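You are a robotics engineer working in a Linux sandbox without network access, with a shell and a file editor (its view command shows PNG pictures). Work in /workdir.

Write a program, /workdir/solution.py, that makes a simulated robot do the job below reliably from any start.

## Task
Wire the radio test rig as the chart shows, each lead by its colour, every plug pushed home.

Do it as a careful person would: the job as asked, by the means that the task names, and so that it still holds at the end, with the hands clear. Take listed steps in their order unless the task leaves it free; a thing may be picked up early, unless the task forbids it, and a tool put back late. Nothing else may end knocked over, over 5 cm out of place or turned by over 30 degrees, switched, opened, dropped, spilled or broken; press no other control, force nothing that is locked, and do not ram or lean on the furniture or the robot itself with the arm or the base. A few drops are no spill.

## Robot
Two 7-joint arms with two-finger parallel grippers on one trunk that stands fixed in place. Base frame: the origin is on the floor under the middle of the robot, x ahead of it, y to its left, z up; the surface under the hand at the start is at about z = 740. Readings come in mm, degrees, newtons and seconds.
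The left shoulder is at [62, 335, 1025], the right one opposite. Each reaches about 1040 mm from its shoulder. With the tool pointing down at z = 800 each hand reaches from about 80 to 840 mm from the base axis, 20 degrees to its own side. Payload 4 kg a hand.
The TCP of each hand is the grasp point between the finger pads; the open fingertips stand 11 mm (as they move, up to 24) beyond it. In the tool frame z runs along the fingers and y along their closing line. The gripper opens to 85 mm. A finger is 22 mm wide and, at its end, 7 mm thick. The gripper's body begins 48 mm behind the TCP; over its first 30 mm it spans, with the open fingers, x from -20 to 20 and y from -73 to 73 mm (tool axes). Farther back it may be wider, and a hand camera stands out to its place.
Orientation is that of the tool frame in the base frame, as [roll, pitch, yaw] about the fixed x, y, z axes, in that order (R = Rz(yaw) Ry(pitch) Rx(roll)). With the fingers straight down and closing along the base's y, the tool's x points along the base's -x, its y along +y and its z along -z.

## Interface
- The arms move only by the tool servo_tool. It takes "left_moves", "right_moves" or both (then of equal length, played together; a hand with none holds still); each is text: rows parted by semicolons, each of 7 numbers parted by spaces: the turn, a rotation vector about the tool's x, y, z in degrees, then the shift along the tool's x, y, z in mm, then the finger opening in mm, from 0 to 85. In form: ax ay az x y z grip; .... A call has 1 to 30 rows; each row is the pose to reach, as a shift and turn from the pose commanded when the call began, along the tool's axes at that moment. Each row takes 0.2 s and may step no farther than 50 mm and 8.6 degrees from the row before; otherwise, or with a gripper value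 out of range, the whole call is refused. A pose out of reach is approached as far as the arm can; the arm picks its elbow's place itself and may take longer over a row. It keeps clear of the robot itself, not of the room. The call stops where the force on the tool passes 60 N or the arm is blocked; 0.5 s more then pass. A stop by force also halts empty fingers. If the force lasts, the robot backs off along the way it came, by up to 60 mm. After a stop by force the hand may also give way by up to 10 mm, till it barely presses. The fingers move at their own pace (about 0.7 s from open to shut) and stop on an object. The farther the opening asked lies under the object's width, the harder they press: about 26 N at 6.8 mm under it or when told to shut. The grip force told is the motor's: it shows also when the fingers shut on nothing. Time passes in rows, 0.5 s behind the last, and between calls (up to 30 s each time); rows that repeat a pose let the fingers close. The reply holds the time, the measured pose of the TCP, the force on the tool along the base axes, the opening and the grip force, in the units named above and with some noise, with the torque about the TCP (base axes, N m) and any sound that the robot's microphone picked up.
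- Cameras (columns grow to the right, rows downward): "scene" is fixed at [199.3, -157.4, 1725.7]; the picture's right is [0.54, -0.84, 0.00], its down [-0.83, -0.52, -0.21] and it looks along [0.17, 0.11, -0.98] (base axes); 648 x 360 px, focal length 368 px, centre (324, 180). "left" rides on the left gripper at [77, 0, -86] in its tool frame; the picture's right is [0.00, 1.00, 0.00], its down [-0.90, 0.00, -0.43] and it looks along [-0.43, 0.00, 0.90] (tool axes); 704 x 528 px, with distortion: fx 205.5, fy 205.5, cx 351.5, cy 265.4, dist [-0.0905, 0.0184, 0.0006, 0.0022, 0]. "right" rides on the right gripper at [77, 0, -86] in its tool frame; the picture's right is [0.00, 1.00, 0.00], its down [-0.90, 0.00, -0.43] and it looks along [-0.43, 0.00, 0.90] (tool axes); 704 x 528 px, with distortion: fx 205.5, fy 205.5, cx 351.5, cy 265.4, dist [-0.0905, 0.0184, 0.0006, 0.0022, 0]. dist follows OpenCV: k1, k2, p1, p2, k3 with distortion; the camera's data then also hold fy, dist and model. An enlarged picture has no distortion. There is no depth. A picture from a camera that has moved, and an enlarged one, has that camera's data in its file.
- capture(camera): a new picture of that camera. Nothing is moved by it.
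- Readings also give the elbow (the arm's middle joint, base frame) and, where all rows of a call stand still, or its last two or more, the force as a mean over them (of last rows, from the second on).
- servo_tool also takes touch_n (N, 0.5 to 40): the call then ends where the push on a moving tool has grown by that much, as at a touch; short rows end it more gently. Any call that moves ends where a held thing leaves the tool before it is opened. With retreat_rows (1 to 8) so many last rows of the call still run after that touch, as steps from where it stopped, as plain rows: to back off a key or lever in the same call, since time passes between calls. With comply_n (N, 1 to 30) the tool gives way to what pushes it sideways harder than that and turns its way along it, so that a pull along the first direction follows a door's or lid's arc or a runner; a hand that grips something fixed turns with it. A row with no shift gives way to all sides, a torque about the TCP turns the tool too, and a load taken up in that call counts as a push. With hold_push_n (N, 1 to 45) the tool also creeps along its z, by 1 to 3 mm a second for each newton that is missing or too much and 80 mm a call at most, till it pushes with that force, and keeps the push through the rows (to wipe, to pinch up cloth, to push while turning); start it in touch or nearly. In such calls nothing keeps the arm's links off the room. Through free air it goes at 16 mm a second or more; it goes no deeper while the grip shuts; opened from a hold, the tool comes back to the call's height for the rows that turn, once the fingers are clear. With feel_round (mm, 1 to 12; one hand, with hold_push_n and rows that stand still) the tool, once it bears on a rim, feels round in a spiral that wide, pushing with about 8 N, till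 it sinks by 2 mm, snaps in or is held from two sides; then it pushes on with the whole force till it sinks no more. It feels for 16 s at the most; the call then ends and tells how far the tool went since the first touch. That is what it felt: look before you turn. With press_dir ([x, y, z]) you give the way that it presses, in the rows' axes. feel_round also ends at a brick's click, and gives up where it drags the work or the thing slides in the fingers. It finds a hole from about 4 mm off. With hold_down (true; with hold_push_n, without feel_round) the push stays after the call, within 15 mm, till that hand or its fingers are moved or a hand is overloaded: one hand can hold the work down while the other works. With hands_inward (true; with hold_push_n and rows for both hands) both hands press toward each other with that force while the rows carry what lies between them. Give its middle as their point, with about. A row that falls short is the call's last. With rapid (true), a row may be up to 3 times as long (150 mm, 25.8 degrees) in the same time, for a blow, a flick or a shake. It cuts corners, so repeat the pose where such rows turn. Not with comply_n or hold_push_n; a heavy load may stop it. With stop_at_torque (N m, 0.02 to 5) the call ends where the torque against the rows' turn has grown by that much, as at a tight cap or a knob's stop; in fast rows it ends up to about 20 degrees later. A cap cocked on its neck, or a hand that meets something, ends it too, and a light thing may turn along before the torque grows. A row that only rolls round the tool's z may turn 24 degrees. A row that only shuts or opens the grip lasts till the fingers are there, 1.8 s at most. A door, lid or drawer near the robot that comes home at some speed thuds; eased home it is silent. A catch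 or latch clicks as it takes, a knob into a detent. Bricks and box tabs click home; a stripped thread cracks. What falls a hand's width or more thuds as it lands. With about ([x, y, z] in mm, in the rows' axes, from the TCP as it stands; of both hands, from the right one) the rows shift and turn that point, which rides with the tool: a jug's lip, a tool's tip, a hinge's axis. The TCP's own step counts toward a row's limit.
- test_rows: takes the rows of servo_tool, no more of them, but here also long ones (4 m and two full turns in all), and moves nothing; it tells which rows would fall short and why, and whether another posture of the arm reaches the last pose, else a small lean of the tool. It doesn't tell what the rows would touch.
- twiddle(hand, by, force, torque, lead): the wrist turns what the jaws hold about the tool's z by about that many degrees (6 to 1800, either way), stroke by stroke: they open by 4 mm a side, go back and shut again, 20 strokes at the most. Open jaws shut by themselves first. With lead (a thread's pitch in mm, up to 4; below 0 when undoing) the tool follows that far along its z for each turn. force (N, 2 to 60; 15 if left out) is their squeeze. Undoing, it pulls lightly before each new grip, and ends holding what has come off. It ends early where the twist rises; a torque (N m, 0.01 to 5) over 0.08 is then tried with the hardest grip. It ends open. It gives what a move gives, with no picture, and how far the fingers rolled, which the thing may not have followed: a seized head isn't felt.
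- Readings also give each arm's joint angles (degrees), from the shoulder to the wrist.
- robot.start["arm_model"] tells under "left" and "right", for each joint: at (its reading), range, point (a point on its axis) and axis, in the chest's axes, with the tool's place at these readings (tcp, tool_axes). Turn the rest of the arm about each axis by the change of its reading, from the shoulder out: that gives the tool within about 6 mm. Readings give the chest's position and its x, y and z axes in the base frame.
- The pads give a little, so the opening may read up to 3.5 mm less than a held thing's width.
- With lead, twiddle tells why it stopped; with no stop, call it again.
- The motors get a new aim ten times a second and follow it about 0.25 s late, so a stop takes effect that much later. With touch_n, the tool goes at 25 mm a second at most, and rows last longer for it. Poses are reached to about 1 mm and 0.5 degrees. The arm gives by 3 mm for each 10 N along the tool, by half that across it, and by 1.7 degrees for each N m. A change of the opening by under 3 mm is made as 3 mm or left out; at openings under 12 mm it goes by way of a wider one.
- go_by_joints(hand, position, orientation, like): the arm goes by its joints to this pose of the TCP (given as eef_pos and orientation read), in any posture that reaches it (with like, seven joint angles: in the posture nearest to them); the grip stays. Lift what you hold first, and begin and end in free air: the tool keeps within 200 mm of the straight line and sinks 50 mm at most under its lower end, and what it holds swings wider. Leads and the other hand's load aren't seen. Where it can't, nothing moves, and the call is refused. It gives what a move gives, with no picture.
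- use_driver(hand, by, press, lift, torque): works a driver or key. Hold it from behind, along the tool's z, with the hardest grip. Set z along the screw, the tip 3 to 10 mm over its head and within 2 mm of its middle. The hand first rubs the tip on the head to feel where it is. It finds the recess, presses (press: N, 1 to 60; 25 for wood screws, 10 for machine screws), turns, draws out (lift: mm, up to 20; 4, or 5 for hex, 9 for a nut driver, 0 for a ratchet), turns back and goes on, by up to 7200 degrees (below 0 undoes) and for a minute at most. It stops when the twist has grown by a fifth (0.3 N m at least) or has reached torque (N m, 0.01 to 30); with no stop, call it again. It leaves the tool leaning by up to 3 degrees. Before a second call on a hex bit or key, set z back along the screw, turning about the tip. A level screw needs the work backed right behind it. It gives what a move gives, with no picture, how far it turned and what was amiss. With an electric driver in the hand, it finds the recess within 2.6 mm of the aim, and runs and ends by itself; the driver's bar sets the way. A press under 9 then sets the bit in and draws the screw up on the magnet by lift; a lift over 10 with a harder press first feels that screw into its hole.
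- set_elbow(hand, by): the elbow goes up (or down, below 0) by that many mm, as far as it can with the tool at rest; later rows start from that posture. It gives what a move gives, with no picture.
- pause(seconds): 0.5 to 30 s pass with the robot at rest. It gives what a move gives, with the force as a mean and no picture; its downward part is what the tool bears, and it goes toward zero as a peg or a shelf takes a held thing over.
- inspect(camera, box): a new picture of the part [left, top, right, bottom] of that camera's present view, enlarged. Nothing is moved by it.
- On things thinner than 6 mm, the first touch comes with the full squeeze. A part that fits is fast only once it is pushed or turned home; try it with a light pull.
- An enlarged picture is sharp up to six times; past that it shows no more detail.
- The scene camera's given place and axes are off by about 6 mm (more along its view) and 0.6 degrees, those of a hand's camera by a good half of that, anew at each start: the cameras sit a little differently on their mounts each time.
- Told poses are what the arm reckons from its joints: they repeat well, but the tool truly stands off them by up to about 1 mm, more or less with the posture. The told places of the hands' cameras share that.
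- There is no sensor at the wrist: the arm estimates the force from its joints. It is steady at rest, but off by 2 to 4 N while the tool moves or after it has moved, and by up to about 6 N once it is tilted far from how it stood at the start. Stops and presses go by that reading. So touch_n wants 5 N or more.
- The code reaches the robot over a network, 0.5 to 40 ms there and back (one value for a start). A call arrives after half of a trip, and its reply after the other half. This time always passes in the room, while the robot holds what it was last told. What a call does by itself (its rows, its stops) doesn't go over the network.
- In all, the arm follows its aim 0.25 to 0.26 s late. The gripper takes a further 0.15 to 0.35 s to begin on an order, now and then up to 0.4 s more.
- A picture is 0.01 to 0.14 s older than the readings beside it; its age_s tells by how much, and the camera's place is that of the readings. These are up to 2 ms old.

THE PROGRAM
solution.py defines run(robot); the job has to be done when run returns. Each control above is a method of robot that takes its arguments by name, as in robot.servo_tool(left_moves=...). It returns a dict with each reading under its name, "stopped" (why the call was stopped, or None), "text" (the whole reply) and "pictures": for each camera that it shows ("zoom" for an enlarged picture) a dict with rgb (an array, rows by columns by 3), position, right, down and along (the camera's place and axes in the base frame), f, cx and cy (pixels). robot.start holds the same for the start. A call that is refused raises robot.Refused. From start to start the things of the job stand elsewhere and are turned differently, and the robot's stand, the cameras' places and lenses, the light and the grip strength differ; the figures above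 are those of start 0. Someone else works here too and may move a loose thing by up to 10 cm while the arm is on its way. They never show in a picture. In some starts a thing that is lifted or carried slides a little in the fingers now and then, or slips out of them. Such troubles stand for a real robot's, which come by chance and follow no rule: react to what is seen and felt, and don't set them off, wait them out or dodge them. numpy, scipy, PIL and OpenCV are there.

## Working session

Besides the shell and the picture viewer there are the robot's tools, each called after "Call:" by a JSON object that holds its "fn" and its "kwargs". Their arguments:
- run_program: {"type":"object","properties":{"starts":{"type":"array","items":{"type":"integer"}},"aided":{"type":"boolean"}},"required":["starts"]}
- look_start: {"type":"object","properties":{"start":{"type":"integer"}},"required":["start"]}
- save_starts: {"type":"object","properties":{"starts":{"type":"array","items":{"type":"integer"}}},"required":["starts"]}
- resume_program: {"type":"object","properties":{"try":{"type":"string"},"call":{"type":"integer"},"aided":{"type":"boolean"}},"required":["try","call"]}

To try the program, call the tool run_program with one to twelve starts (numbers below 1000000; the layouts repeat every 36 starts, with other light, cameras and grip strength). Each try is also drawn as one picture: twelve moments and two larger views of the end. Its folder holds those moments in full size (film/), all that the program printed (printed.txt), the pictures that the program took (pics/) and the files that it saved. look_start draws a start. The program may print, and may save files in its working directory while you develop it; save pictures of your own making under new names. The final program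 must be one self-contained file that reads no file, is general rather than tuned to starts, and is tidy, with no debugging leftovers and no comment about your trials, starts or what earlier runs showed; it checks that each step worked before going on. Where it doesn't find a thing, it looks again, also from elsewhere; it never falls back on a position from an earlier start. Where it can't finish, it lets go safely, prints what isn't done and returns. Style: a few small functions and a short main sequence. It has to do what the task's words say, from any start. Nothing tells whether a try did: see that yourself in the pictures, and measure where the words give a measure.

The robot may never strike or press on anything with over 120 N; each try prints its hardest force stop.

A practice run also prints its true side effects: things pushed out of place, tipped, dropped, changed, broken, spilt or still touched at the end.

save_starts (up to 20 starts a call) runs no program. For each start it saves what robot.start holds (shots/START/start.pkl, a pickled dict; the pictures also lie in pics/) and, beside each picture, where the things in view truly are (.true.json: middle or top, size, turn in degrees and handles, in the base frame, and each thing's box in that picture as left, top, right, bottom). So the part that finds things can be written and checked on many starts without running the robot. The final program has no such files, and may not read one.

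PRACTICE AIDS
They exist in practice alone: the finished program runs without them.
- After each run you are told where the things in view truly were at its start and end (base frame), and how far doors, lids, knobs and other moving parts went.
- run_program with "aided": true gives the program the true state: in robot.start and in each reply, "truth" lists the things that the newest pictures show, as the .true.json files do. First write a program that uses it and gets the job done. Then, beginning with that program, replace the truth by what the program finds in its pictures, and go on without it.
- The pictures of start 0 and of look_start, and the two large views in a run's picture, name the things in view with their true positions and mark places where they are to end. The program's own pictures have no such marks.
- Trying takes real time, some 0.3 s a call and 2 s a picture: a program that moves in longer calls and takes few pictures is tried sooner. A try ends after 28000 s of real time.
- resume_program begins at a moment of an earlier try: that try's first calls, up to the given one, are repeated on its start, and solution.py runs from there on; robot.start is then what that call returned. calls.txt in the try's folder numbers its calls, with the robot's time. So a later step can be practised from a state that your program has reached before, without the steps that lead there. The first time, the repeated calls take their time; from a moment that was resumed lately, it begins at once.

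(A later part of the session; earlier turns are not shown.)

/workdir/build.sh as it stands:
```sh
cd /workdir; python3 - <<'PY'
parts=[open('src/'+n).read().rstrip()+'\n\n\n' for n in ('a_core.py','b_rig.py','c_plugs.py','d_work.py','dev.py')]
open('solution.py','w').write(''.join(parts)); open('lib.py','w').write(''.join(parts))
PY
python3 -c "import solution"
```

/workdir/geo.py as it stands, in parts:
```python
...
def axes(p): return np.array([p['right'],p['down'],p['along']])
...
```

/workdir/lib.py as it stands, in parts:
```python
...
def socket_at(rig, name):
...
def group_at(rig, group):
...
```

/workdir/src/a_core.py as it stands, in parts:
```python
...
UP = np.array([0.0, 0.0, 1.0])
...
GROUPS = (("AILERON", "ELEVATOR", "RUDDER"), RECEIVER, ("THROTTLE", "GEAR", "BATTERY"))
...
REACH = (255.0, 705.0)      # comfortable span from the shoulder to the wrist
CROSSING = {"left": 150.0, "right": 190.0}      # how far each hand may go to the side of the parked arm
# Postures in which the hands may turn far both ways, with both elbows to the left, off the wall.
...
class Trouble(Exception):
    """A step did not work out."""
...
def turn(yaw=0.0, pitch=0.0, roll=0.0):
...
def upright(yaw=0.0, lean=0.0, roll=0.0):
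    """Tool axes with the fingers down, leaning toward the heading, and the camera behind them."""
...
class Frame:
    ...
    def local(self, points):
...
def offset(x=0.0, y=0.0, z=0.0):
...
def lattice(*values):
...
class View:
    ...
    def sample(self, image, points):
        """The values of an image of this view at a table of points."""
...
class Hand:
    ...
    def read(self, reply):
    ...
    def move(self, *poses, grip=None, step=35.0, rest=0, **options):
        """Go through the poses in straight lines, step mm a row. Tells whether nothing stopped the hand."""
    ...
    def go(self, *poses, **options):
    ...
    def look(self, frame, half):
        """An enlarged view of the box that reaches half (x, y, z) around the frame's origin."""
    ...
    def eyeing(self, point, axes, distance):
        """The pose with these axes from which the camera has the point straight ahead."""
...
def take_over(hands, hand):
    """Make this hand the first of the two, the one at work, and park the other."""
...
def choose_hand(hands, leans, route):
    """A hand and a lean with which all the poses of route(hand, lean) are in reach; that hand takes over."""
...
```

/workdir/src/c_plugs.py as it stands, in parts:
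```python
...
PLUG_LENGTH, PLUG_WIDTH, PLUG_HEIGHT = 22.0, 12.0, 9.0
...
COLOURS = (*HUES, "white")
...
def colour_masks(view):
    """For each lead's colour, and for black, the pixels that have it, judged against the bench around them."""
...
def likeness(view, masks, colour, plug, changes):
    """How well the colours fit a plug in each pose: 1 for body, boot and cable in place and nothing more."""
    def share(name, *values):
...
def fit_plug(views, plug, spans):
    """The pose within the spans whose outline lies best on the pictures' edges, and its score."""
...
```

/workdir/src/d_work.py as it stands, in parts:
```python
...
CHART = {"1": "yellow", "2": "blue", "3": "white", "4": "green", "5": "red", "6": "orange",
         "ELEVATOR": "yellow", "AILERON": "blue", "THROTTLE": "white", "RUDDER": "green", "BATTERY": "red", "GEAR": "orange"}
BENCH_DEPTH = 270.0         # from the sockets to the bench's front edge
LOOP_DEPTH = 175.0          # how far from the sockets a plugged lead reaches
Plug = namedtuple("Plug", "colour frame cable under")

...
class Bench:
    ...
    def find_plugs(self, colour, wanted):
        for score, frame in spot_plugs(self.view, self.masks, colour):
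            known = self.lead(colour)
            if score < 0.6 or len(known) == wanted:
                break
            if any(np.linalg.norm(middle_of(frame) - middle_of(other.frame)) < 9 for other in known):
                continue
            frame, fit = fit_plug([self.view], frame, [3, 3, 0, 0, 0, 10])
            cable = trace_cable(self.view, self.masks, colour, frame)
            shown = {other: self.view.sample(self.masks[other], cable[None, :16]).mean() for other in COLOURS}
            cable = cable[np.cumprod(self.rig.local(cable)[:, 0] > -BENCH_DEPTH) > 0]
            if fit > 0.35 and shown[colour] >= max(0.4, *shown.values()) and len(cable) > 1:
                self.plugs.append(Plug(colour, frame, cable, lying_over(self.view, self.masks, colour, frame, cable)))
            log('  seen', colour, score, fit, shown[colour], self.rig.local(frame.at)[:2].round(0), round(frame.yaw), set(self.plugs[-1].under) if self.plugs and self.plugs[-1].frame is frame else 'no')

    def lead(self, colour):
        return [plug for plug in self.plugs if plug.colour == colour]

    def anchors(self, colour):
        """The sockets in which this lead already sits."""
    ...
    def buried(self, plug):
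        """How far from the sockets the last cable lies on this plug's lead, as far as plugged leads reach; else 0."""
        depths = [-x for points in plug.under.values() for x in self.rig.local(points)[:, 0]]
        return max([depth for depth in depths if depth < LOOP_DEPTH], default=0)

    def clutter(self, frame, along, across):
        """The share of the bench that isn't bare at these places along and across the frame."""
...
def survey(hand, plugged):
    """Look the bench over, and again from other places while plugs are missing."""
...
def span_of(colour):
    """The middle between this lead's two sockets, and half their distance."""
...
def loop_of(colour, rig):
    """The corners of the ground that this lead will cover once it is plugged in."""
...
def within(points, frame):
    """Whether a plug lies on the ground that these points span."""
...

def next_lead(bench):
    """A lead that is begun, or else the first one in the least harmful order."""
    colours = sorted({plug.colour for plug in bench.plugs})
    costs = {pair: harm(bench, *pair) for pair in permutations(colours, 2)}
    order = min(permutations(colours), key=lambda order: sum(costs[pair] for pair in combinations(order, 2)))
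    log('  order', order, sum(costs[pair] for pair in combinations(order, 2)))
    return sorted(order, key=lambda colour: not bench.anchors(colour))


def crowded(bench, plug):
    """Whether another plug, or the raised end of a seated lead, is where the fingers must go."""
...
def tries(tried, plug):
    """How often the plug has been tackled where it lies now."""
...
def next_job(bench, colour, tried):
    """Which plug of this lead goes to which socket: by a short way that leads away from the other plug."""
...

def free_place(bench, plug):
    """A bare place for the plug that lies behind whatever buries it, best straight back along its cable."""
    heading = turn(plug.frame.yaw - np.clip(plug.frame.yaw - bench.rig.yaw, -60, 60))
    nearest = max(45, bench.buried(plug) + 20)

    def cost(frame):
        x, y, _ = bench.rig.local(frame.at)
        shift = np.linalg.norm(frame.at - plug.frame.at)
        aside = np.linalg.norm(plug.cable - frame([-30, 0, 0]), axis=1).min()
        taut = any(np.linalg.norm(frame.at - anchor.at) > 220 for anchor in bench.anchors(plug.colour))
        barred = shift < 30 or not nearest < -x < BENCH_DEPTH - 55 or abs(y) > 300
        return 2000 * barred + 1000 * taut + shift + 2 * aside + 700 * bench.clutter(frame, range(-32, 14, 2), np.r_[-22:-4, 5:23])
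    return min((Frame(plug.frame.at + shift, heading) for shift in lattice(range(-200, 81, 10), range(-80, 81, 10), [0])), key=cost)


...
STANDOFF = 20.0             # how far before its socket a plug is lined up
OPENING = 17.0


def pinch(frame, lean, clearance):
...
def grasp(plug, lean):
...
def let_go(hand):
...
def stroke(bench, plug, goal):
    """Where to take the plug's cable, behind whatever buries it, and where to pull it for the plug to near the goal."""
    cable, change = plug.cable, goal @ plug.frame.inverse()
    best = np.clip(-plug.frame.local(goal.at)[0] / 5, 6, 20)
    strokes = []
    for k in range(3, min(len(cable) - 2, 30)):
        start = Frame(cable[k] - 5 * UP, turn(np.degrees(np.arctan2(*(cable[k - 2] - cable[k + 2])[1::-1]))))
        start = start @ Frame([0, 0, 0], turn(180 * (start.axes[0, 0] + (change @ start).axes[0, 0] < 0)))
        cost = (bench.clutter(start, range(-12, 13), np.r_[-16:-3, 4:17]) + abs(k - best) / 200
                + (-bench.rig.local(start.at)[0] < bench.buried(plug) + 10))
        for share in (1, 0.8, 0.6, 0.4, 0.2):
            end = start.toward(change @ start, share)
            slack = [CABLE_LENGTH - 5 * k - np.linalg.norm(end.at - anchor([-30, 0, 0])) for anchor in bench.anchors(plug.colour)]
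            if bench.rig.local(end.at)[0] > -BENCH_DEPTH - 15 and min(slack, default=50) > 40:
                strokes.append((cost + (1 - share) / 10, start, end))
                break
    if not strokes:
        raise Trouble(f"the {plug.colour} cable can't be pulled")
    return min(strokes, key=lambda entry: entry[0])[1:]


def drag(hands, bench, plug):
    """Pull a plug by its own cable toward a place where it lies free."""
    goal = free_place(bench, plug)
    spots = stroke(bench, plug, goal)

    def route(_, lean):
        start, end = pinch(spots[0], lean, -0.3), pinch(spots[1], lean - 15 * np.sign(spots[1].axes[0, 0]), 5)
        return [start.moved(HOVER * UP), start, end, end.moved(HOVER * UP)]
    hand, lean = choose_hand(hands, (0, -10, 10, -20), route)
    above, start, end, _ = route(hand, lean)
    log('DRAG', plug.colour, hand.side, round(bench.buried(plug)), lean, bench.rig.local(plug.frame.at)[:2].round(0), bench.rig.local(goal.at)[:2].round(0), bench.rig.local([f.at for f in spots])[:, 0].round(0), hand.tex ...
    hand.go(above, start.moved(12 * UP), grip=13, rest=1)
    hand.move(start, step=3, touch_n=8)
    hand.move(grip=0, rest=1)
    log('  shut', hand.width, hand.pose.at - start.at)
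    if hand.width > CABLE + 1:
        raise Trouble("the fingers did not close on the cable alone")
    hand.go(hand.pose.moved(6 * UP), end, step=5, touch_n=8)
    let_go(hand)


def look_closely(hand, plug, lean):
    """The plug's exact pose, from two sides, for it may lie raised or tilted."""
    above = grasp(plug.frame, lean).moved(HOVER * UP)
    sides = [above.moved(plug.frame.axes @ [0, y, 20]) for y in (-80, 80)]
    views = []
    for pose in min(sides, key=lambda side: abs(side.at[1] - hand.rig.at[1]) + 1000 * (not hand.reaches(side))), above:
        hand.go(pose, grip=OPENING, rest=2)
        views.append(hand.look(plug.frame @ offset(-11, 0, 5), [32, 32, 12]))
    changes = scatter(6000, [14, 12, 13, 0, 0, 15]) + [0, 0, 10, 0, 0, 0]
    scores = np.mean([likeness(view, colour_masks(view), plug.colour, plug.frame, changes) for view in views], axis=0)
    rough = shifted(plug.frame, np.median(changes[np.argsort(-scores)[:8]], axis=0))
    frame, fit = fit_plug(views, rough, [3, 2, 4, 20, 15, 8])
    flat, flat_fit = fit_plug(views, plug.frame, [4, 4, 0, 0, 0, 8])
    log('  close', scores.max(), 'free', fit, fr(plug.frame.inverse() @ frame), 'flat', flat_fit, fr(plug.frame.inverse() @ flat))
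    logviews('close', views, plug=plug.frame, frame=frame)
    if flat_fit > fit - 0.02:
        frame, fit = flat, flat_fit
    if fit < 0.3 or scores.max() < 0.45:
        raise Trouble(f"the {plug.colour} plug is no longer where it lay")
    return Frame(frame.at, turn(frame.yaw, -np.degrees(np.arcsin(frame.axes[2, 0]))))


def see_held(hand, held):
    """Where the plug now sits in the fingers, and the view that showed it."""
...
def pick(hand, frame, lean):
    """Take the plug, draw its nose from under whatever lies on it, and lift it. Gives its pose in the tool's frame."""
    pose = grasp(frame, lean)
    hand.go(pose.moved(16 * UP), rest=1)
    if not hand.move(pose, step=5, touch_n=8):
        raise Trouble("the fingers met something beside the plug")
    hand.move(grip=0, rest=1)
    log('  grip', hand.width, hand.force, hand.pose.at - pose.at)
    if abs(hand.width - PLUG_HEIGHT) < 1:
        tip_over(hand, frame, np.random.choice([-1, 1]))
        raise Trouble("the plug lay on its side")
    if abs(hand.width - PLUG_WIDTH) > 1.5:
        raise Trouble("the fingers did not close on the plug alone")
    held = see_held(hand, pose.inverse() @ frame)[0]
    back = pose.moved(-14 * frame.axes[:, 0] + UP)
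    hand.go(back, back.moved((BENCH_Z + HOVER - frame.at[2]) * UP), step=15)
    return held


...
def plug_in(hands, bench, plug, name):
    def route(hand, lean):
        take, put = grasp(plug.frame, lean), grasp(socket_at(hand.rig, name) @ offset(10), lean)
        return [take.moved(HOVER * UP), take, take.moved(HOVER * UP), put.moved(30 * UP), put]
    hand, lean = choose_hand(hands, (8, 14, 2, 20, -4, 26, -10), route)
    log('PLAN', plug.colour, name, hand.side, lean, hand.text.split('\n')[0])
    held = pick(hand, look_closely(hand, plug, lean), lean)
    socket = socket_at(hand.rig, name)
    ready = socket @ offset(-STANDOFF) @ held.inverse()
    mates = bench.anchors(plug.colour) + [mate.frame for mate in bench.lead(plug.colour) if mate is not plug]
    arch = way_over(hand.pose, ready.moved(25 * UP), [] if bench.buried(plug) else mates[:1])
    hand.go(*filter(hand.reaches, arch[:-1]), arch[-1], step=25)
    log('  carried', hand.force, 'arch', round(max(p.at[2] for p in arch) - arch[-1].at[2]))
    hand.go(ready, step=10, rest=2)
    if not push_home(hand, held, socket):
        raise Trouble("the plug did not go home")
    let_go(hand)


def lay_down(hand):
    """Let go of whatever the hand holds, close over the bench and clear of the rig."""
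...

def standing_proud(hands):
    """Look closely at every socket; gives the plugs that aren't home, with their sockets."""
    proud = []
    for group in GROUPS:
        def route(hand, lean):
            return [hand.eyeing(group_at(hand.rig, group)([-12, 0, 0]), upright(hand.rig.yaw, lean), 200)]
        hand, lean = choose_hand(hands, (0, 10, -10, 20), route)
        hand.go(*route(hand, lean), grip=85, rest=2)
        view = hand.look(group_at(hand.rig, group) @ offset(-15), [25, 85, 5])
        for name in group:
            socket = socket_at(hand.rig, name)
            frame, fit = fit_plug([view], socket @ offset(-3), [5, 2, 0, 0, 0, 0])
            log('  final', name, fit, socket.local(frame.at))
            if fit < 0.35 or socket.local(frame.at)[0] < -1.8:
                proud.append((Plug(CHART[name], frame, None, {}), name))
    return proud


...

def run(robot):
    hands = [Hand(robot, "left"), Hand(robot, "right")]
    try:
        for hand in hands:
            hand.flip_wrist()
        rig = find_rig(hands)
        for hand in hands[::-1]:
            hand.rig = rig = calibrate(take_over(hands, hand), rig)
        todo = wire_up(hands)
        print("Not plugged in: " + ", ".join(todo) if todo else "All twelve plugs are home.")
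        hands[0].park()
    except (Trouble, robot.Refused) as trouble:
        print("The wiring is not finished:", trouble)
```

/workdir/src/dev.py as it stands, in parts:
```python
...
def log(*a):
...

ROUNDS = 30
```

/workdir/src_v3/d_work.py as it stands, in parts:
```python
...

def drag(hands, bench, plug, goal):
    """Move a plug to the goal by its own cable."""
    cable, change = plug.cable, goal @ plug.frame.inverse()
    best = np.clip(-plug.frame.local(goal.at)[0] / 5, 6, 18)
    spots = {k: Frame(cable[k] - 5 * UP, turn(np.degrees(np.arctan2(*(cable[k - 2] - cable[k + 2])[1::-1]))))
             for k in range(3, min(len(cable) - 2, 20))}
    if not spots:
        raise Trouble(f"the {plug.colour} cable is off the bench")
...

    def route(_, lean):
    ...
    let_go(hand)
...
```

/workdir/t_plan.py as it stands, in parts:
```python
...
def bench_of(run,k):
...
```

```bash
cd /workdir && rm -rf src_v4 && cp -r src src_v4 && python3 - <<'E'
import re
p='src/d_work.py'; s=open(p).read()
def rep(a,b,n=1):
    global s
    assert s.count(a)>=1,(a,s.count(a))
    s=s.replace(a,b)
rep('''BENCH_DEPTH = 270.0         # from the sockets to the bench's front edge
''','''BENCH_DEPTH = 270.0         # from the sockets to the bench's front edge
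BENCH_HALF = 315.0          # how far to each side of the rig's middle the bench is free
''')
rep('''            shown = {other: self.view.sample(self.masks[other], cable[None, :16]).mean() for other in COLOURS}
            cable = cable[np.cumprod(self.rig.local(cable)[:, 0] > -BENCH_DEPTH) > 0]
            if fit > 0.35 and shown[colour] >= max(0.4, *shown.values()) and len(cable) > 1:
''','''            shown = self.share(colour, cable[:16])
            cable = cable[np.cumprod(self.rig.local(cable)[:, 0] > -BENCH_DEPTH) > 0]
            if fit > 0.35 and shown > 0.15 and len(cable) > 1:
''')
rep('''            log('  seen', colour, score, fit, shown[colour],''','''            if fit > 0.33: log('  seen', colour, score, fit, shown,''')
rep('''    def lead(self, colour):
''','''    def share(self, colour, points):
        return self.view.sample(self.masks[colour], points[None]).mean()

    def lead(self, colour):
''')
rep('''        """How far from the sockets the last cable lies on this plug's lead, as far as plugged leads reach; else 0."""
        depths = [-x for points in plug.under.values() for x in self.rig.local(points)[:, 0]]
        return max([depth for depth in depths if depth < LOOP_DEPTH], default=0)
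''','''        """How far from the sockets the last cable lies on this plug's lead, as far as plugged leads reach; else 0."""
        depths = [-self.rig.local(point)[0] for points in plug.under.values() for point in points]
        return max([depth for depth in depths if max(depth, -self.rig.local(plug.frame.at)[0]) < LOOP_DEPTH], default=0)
''')
rep('''def free_place(bench, plug):
    """A bare place for the plug that lies behind whatever buries it, best straight back along its cable."""
    heading = turn(plug.frame.yaw - np.clip(plug.frame.yaw - bench.rig.yaw, -60, 60))
    nearest = max(45, bench.buried(plug) + 20)
''','''def free_place(bench, plug, colour):
    """A bare place for the plug, behind whatever buries it and clear of the given lead's loop if that is another's."""
    heading = turn(plug.frame.yaw - np.clip(plug.frame.yaw - bench.rig.yaw, -60, 60))
    nearest, loop = max(70, bench.buried(plug) + 20), loop_of(colour, bench.rig)
''')
rep('''        barred = shift < 30 or not nearest < -x < BENCH_DEPTH - 55 or abs(y) > 300
        return 2000 * barred + 1000 * taut + shift + 2 * aside + 700 * bench.clutter(frame, range(-32, 14, 2), np.r_[-22:-4, 5:23])
''','''        barred = shift < 30 or not nearest < -x < BENCH_DEPTH - 55 or abs(y) > BENCH_HALF - 25
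        in_the_way = colour != plug.colour and within(loop, frame @ offset(10))
        return (2000 * barred + 1000 * (taut + in_the_way) + shift + 2 * aside + abs(y - span_of(plug.colour)[0]) / 2
                + 700 * bench.clutter(frame, range(-32, 14, 2), np.r_[-22:-4, 5:23]))
''')
rep('''        cost = (bench.clutter(start, range(-12, 13), np.r_[-16:-3, 4:17]) + abs(k - best) / 200
                + (-bench.rig.local(start.at)[0] < bench.buried(plug) + 10))
''','''        x, y, _ = bench.rig.local(start.at)
        cost = (bench.clutter(start, range(-12, 13), np.r_[-16:-3, 4:17]) - bench.share(plug.colour, cable[k - 2:k + 3]) / 2
                + abs(k - best) / 200 + (-x < bench.buried(plug) + 10))
''')
rep('''            if bench.rig.local(end.at)[0] > -BENCH_DEPTH - 15 and min(slack, default=50) > 40:
''','''            if bench.rig.local(end.at)[0] > -BENCH_DEPTH - 15 and abs(y) < BENCH_HALF and min(slack, default=50) > 40:
''')
rep('''def drag(hands, bench, plug):
    """Pull a plug by its own cable toward a place where it lies free."""
    goal = free_place(bench, plug)
''','''def drag(hands, bench, plug, goal):
    """Pull a plug toward the goal by its own cable."""
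''')
rep('''    hand.go(above, start.moved(12 * UP), grip=13, rest=1)
    hand.move(start, step=3, touch_n=8)
''','''    hand.go(above, grip=13)
    hand.go(start.moved(12 * UP), rest=1, touch_n=10)
    hand.move(start, step=3, touch_n=8)
''')
rep('''    scores = np.mean([likeness(view, colour_masks(view), plug.colour, plug.frame, changes) for view in views], axis=0)
''','''    seen = [(view, colour_masks(view)) for view in views]
    scores = np.mean([likeness(view, masks, plug.colour, plug.frame, changes) for view, masks in seen], axis=0)
''')
rep('''        raise Trouble(f"the {plug.colour} plug is no longer where it lay")
''','''        raise Trouble(f"the {plug.colour} plug is no longer where it lay")
    log('  covered', [round(float(covered(view, masks, plug.colour, frame)), 2) for view, masks in seen])
    if any(covered(view, masks, plug.colour, frame) > 0.14 for view, masks in seen):
        raise Trouble(f"a cable lies on the {plug.colour} plug")
''')
rep('''    hand.go(pose.moved(16 * UP), rest=1)
    if not hand.move(pose, step=5, touch_n=8):
        raise Trouble("the fingers met something beside the plug")
''','''    if not (hand.move(pose.moved(16 * UP), rest=1, touch_n=10) and hand.move(pose, step=5, touch_n=8)):
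        raise Trouble("the fingers met something beside the plug")
''')
a=s.index('def standing_proud'); b=s.index('def run(robot)')
s=s[:a]+'''def standing_proud(hands, group):
    """Look closely at this group of sockets; gives those whose plugs stand out or lie askew."""
    def route(hand, lean):
        return [hand.eyeing(group_at(hand.rig, group)([-12, 0, 0]), upright(hand.rig.yaw, lean), 200)]
    hand, lean = choose_hand(hands, (0, 10, -10, 20), route)
    hand.go(*route(hand, lean), grip=85, rest=2)
    view = hand.look(group_at(hand.rig, group) @ offset(-15), [25, 85, 5])
    sockets = {name: socket_at(hand.rig, name) for name in group}
    depths = {name: socket.local(fit_plug([view], socket @ offset(-3), [5, 2, 0, 0, 0, 6])[0].at)[0] for name, socket in sockets.items()}
    log('  final', {k: round(float(v), 2) for k, v in depths.items()})
    return [name for name in group if depths[name] < max(-1.2, max(depths.values()) - 0.6)]


def press_home(hands, name):
    """Take a plug that sits in its socket and push it all the way in."""
    def route(hand, lean):
        pose = grasp(socket_at(hand.rig, name), lean)
        return [pose.moved(35 * UP), pose]
    hand, lean = choose_hand(hands, LEANS, route)
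    above, pose = route(hand, lean)
    log('PRESS', name, hand.side, lean)
    hand.go(above, grip=OPENING)
    hand.go(pose, step=5, touch_n=8)
    hand.move(grip=0, rest=1)
    hand.move(pose.moved(9 * hand.rig.axes[:, 0]), step=2.5, touch_n=22)
    log('  pressed', hand.width, hand.rig.local(hand.pose.at) - hand.rig.local(pose.at), hand.force, 'snap' in hand.text)
    let_go(hand)


def to_be_moved(bench, plug, tried):
    """The plug that has to be pulled elsewhere before this one is taken, if any."""
    for own in sorted(bench.lead(plug.colour), key=lambda own: -own.frame.at[0]):
        if bench.buried(own) and tries(tried, own) < 2 or crowded(bench, own) and not tries(tried, own):
            return own
    if tries(tried, plug) % 3 != 2 if crowded(bench, plug) else tries(tried, plug) % 2:
        return plug
    for other in bench.plugs:
        if other.colour != plug.colour and within(loop_of(plug.colour, bench.rig), other.frame) and not tries(tried, other):
            if bench.anchors(plug.colour) or plug.colour not in other.under:
                return other


def wire_up(hands):
    """Plug in lead after lead until all are seen to be home. Gives the sockets where that isn't so."""
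    plugged, tried, todo, pressed = PLUGGED, [], list(CHART), []
    for _ in range(ROUNDS):
        try:
            bench = survey(hands[0], plugged)
            todo = bench.todo or [name for group in GROUPS for name in standing_proud(hands, group)]
            jobs = [next_job(bench, colour, tried) for colour in next_lead(bench)]
            jobs = [job for job in jobs if tries(tried, job[0]) < 6]
            proud = [name for name in todo if name not in bench.todo and pressed.count(name) < 2]
            if proud:
                pressed.append(proud[0])
                press_home(hands, proud[0])
            elif jobs:
                plug, name = min(jobs, key=lambda job: tries(tried, job[0]) // 3)
                moved = to_be_moved(bench, plug, tried)
                tried.append(moved or plug)
                if moved:
                    drag(hands, bench, moved, free_place(bench, moved, plug.colour))
                else:
                    plug_in(hands, bench, plug, name)
                    plugged.add(name)
            else:
                break
        except (Trouble, hands[0].robot.Refused) as trouble:
            log('TROUBLE', trouble)
            lay_down(hands[0])
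            take_over(hands, hands[1])
    return todo


'''+s[b:]
rep('choose_hand(hands, (8, 14, 2, 20, -4, 26, -10), route)','choose_hand(hands, LEANS, route)')
rep('OPENING = 17.0\n','OPENING = 17.0\nLEANS = (8, 14, 2, 20, -4, 26, -10)     # of the fingers on a plug, the best first\n')
open(p,'w').write(s)
p='src/c_plugs.py'; s=open(p).read().rstrip()+'''


def covered(view, masks, colour, plug):
    """The share of the plug's top that shows another lead's colour."""
    foreign = sum(masks[other] for other in COLOURS if other != colour).clip(0, 1) * (1 - masks[colour])
    return view.sample(foreign, plug(lattice(range(-21, -1), np.arange(-4.5, 5), [PLUG_HEIGHT / 2]))[None]).mean()
'''
open(p,'w').write(s)
p='src/a_core.py'; s=open(p).read().replace('"right": 190.0}','"right": 170.0}'); open(p,'w').write(s)
p='src/dev.py'; s=open(p).read().replace('ROUNDS = 30','ROUNDS = 45\nPLUGGED = set()'); open(p,'w').write(s)
E
sh build.sh && cat > t_plan2.py <<'E'
from t_plan import *
import glob
from multiprocessing import Pool
def one(run):
    b=bench_of(run,1); order=next_lead(b)
    plug,name=next_job(b,order[0],[]); st=to_be_moved(b,plug,[])
    out=f'{run} {"".join(c[0] for c in order)} n={len(b.plugs)} inloop '+' '.join(f'{c[0]}:'+''.join(p.colour[0] for p in b.plugs if order.index(p.colour)>i and within(loop_of(c,b.rig),p.frame)) for i,c in enumerate(order[:-1]))
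    if st:
        g=free_place(b,st,plug.colour); s,e=stroke(b,st,g)
        out+=f'  drag {st.colour} '+' '.join(str(b.rig.local(f.at)[:2].round()) for f in (st.frame,g,s,e))
    return out
print('\n'.join(Pool(4).map(one,[r[5:] for r in sorted(glob.glob('runs/019_*'))])))
E
python3 t_plan2.py
```

```text
019_start1089 orbygw n=12 inloop o:y r:y b: y: g:
019_start12028 gboywr n=12 inloop g:r b:rr o:yw y:rr w:  drag red [-36.  98.] [-136.  108.] [-165.  106.] [-265.  107.]
019_start1455 oygwrb n=12 inloop o:w y:grr g: w: r:  drag white [ -38. -185.] [ -88. -195.] [-116. -195.] [-167. -195.]
019_start1816 orgbyw n=12 inloop o: r:y g:y b: y:
019_start2179 gyorbw n=12 inloop g:r y:rr o: r: b:  drag red [-39. 125.] [-119.  115.] [-153.  121.] [-233.  120.]
019_start2540 gyowrb n=12 inloop g:r y:rr o: w: r:  drag red [-36. 126.] [-176.   66.] [-154.   76.] [-274.   67.]
019_start3016 goywrb n=12 inloop g:yrr o: y:rr w: r:  drag yellow [-58.  -8.] [-118.   -8.] [-147.   -1.] [-207.   -7.]
019_start366 gyowrb n=12 inloop g:r y:rr o: w: r:  drag red [-55. 124.] [-95. 134.] [-127.  137.] [-168.  130.]
019_start4010 gyowrb n=12 inloop g:r y:rr o: w: r:  drag red [-120.   93.] [-170.   93.] [-200.   97.] [-250.   92.]
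019_start7006 gorbyw n=12 inloop g:yrr o:y r:y b: y:  drag yellow [-79. -12.] [-109.  -42.] [-139.  -46.] [-178.  -42.]
019_start727 yorbgw n=12 inloop y:rr o: r: b: g:  drag red [-87.  95.] [-117.   65.] [-146.  105.] [-177.   64.]
019_start8015 gowrby n=12 inloop g:yy o:w w:y r: b:  drag yellow [-109.    3.] [-149.   -7.] [-177.  -10.] [-218.   -7.]
```

```bash
cd /workdir && python3 - <<'E'
p='src/d_work.py'; s=open(p).read()
def rep(a,b):
    global s
    assert s.count(a)==1,(a,s.count(a))
    s=s.replace(a,b)
rep('''def free_place(bench, plug, colour):
    """A bare place for the plug, behind whatever buries it and clear of the given lead's loop if that is another's."""
''','''def free_place(bench, plug, earlier):
    """A bare place for the plug, behind whatever buries it and clear of the loops that the earlier leads will make."""
''')
rep("nearest, loop = max(70, bench.buried(plug) + 20), loop_of(colour, bench.rig)","nearest, loops = max(70, bench.buried(plug) + 20), [loop_of(colour, bench.rig) for colour in earlier]")
rep("""        in_the_way = colour != plug.colour and within(loop, frame @ offset(10))
        return (2000 * barred + 1000 * (taut + in_the_way) + shift""","""        in_the_way = sum(within(loop, frame @ offset(10)) / 3 ** k for k, loop in enumerate(loops))
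        return (2000 * barred + 1000 * (taut + in_the_way) + shift""")
rep('''            jobs = [next_job(bench, colour, tried) for colour in next_lead(bench)]
            jobs = [job for job in jobs if tries(tried, job[0]) < 6]
''','''            order = lead_order(bench)
            jobs = [job for job in (next_job(bench, colour, tried) for colour in order) if tries(tried, job[0]) < 6]
''')
rep("free_place(bench, moved, plug.colour))","free_place(bench, moved, order[order.index(plug.colour):order.index(moved.colour)]))")
rep('''def next_lead(bench):
    """A lead that is begun, or else the first one in the least harmful order."""''','''def lead_order(bench):
    """The leads that are begun, then the others in the least harmful order."""''')
rep('''    for other in bench.plugs:
        if other.colour != plug.colour and within(loop_of(plug.colour, bench.rig), other.frame) and not tries(tried, other):
''','''    for other in bench.plugs:
        if other.colour in later and within(loop_of(plug.colour, bench.rig), other.frame) and not tries(tried, other):
''')
rep("def to_be_moved(bench, plug, tried):","def to_be_moved(bench, plug, later, tried):")
rep("moved = to_be_moved(bench, plug, tried)","order = order[order.index(plug.colour):]\n                moved = to_be_moved(bench, plug, order[1:], tried)")
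rep("order[order.index(plug.colour):order.index(moved.colour)]","order[:order.index(moved.colour)]")
open(p,'w').write(s)
E
sh build.sh && sed -i 's/next_lead/lead_order/; s/to_be_moved(b,plug,\[\])/to_be_moved(b,plug,order[1:],[])/; s/free_place(b,st,plug.colour)/free_place(b,st,order[:order.index(st.colour)])/' t_plan2.py && python3 t_plan2.py | cut -c1-150; python3 -c "
print([s%36 for s in (21624,21661,21698,21737,21774,21814)])"
```

```text
019_start1089 orbygw n=12 inloop o:y r:y b: y: g:
019_start12028 gboywr n=12 inloop g:r b:rr o:yw y:rr w:  drag red [-36.  98.] [-176.   78.] [-165.  106.] [-277.   83.]
019_start1455 oygwrb n=12 inloop o:w y:grr g: w: r:  drag white [ -38. -185.] [ -88. -195.] [-116. -195.] [-167. -195.]
019_start1816 orgbyw n=12 inloop o: r:y g:y b: y:
019_start2179 gyorbw n=12 inloop g:r y:rr o: r: b:  drag red [-39. 125.] [-179.   85.] [-168.  121.] [-280.   98.]
019_start2540 gyowrb n=12 inloop g:r y:rr o: w: r:  drag red [-36. 126.] [-176.   66.] [-154.   76.] [-274.   67.]
019_start3016 goywrb n=12 inloop g:yrr o: y:rr w: r:  drag yellow [-58.  -8.] [-118.   -8.] [-147.   -1.] [-207.   -7.]
019_start366 gyowrb n=12 inloop g:r y:rr o: w: r:  drag red [-55. 124.] [-165.  164.] [-172.  143.] [-283.  156.]
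019_start4010 gyowrb n=12 inloop g:r y:rr o: w: r:  drag red [-120.   93.] [-180.   73.] [-210.   98.] [-270.   72.]
019_start7006 gorbyw n=12 inloop g:yrr o:y r:y b: y:  drag yellow [-79. -12.] [-109.  -42.] [-139.  -46.] [-178.  -42.]
019_start727 yorbgw n=12 inloop y:rr o: r: b: g:  drag red [-87.  95.] [-117.   65.] [-146.  105.] [-177.   64.]
019_start8015 gowrby n=12 inloop g:yy o:w w:y r: b:  drag yellow [-109.    3.] [-159.   -7.] [-187.  -11.] [-238.   -7.]
[24, 25, 26, 29, 30, 34]
```

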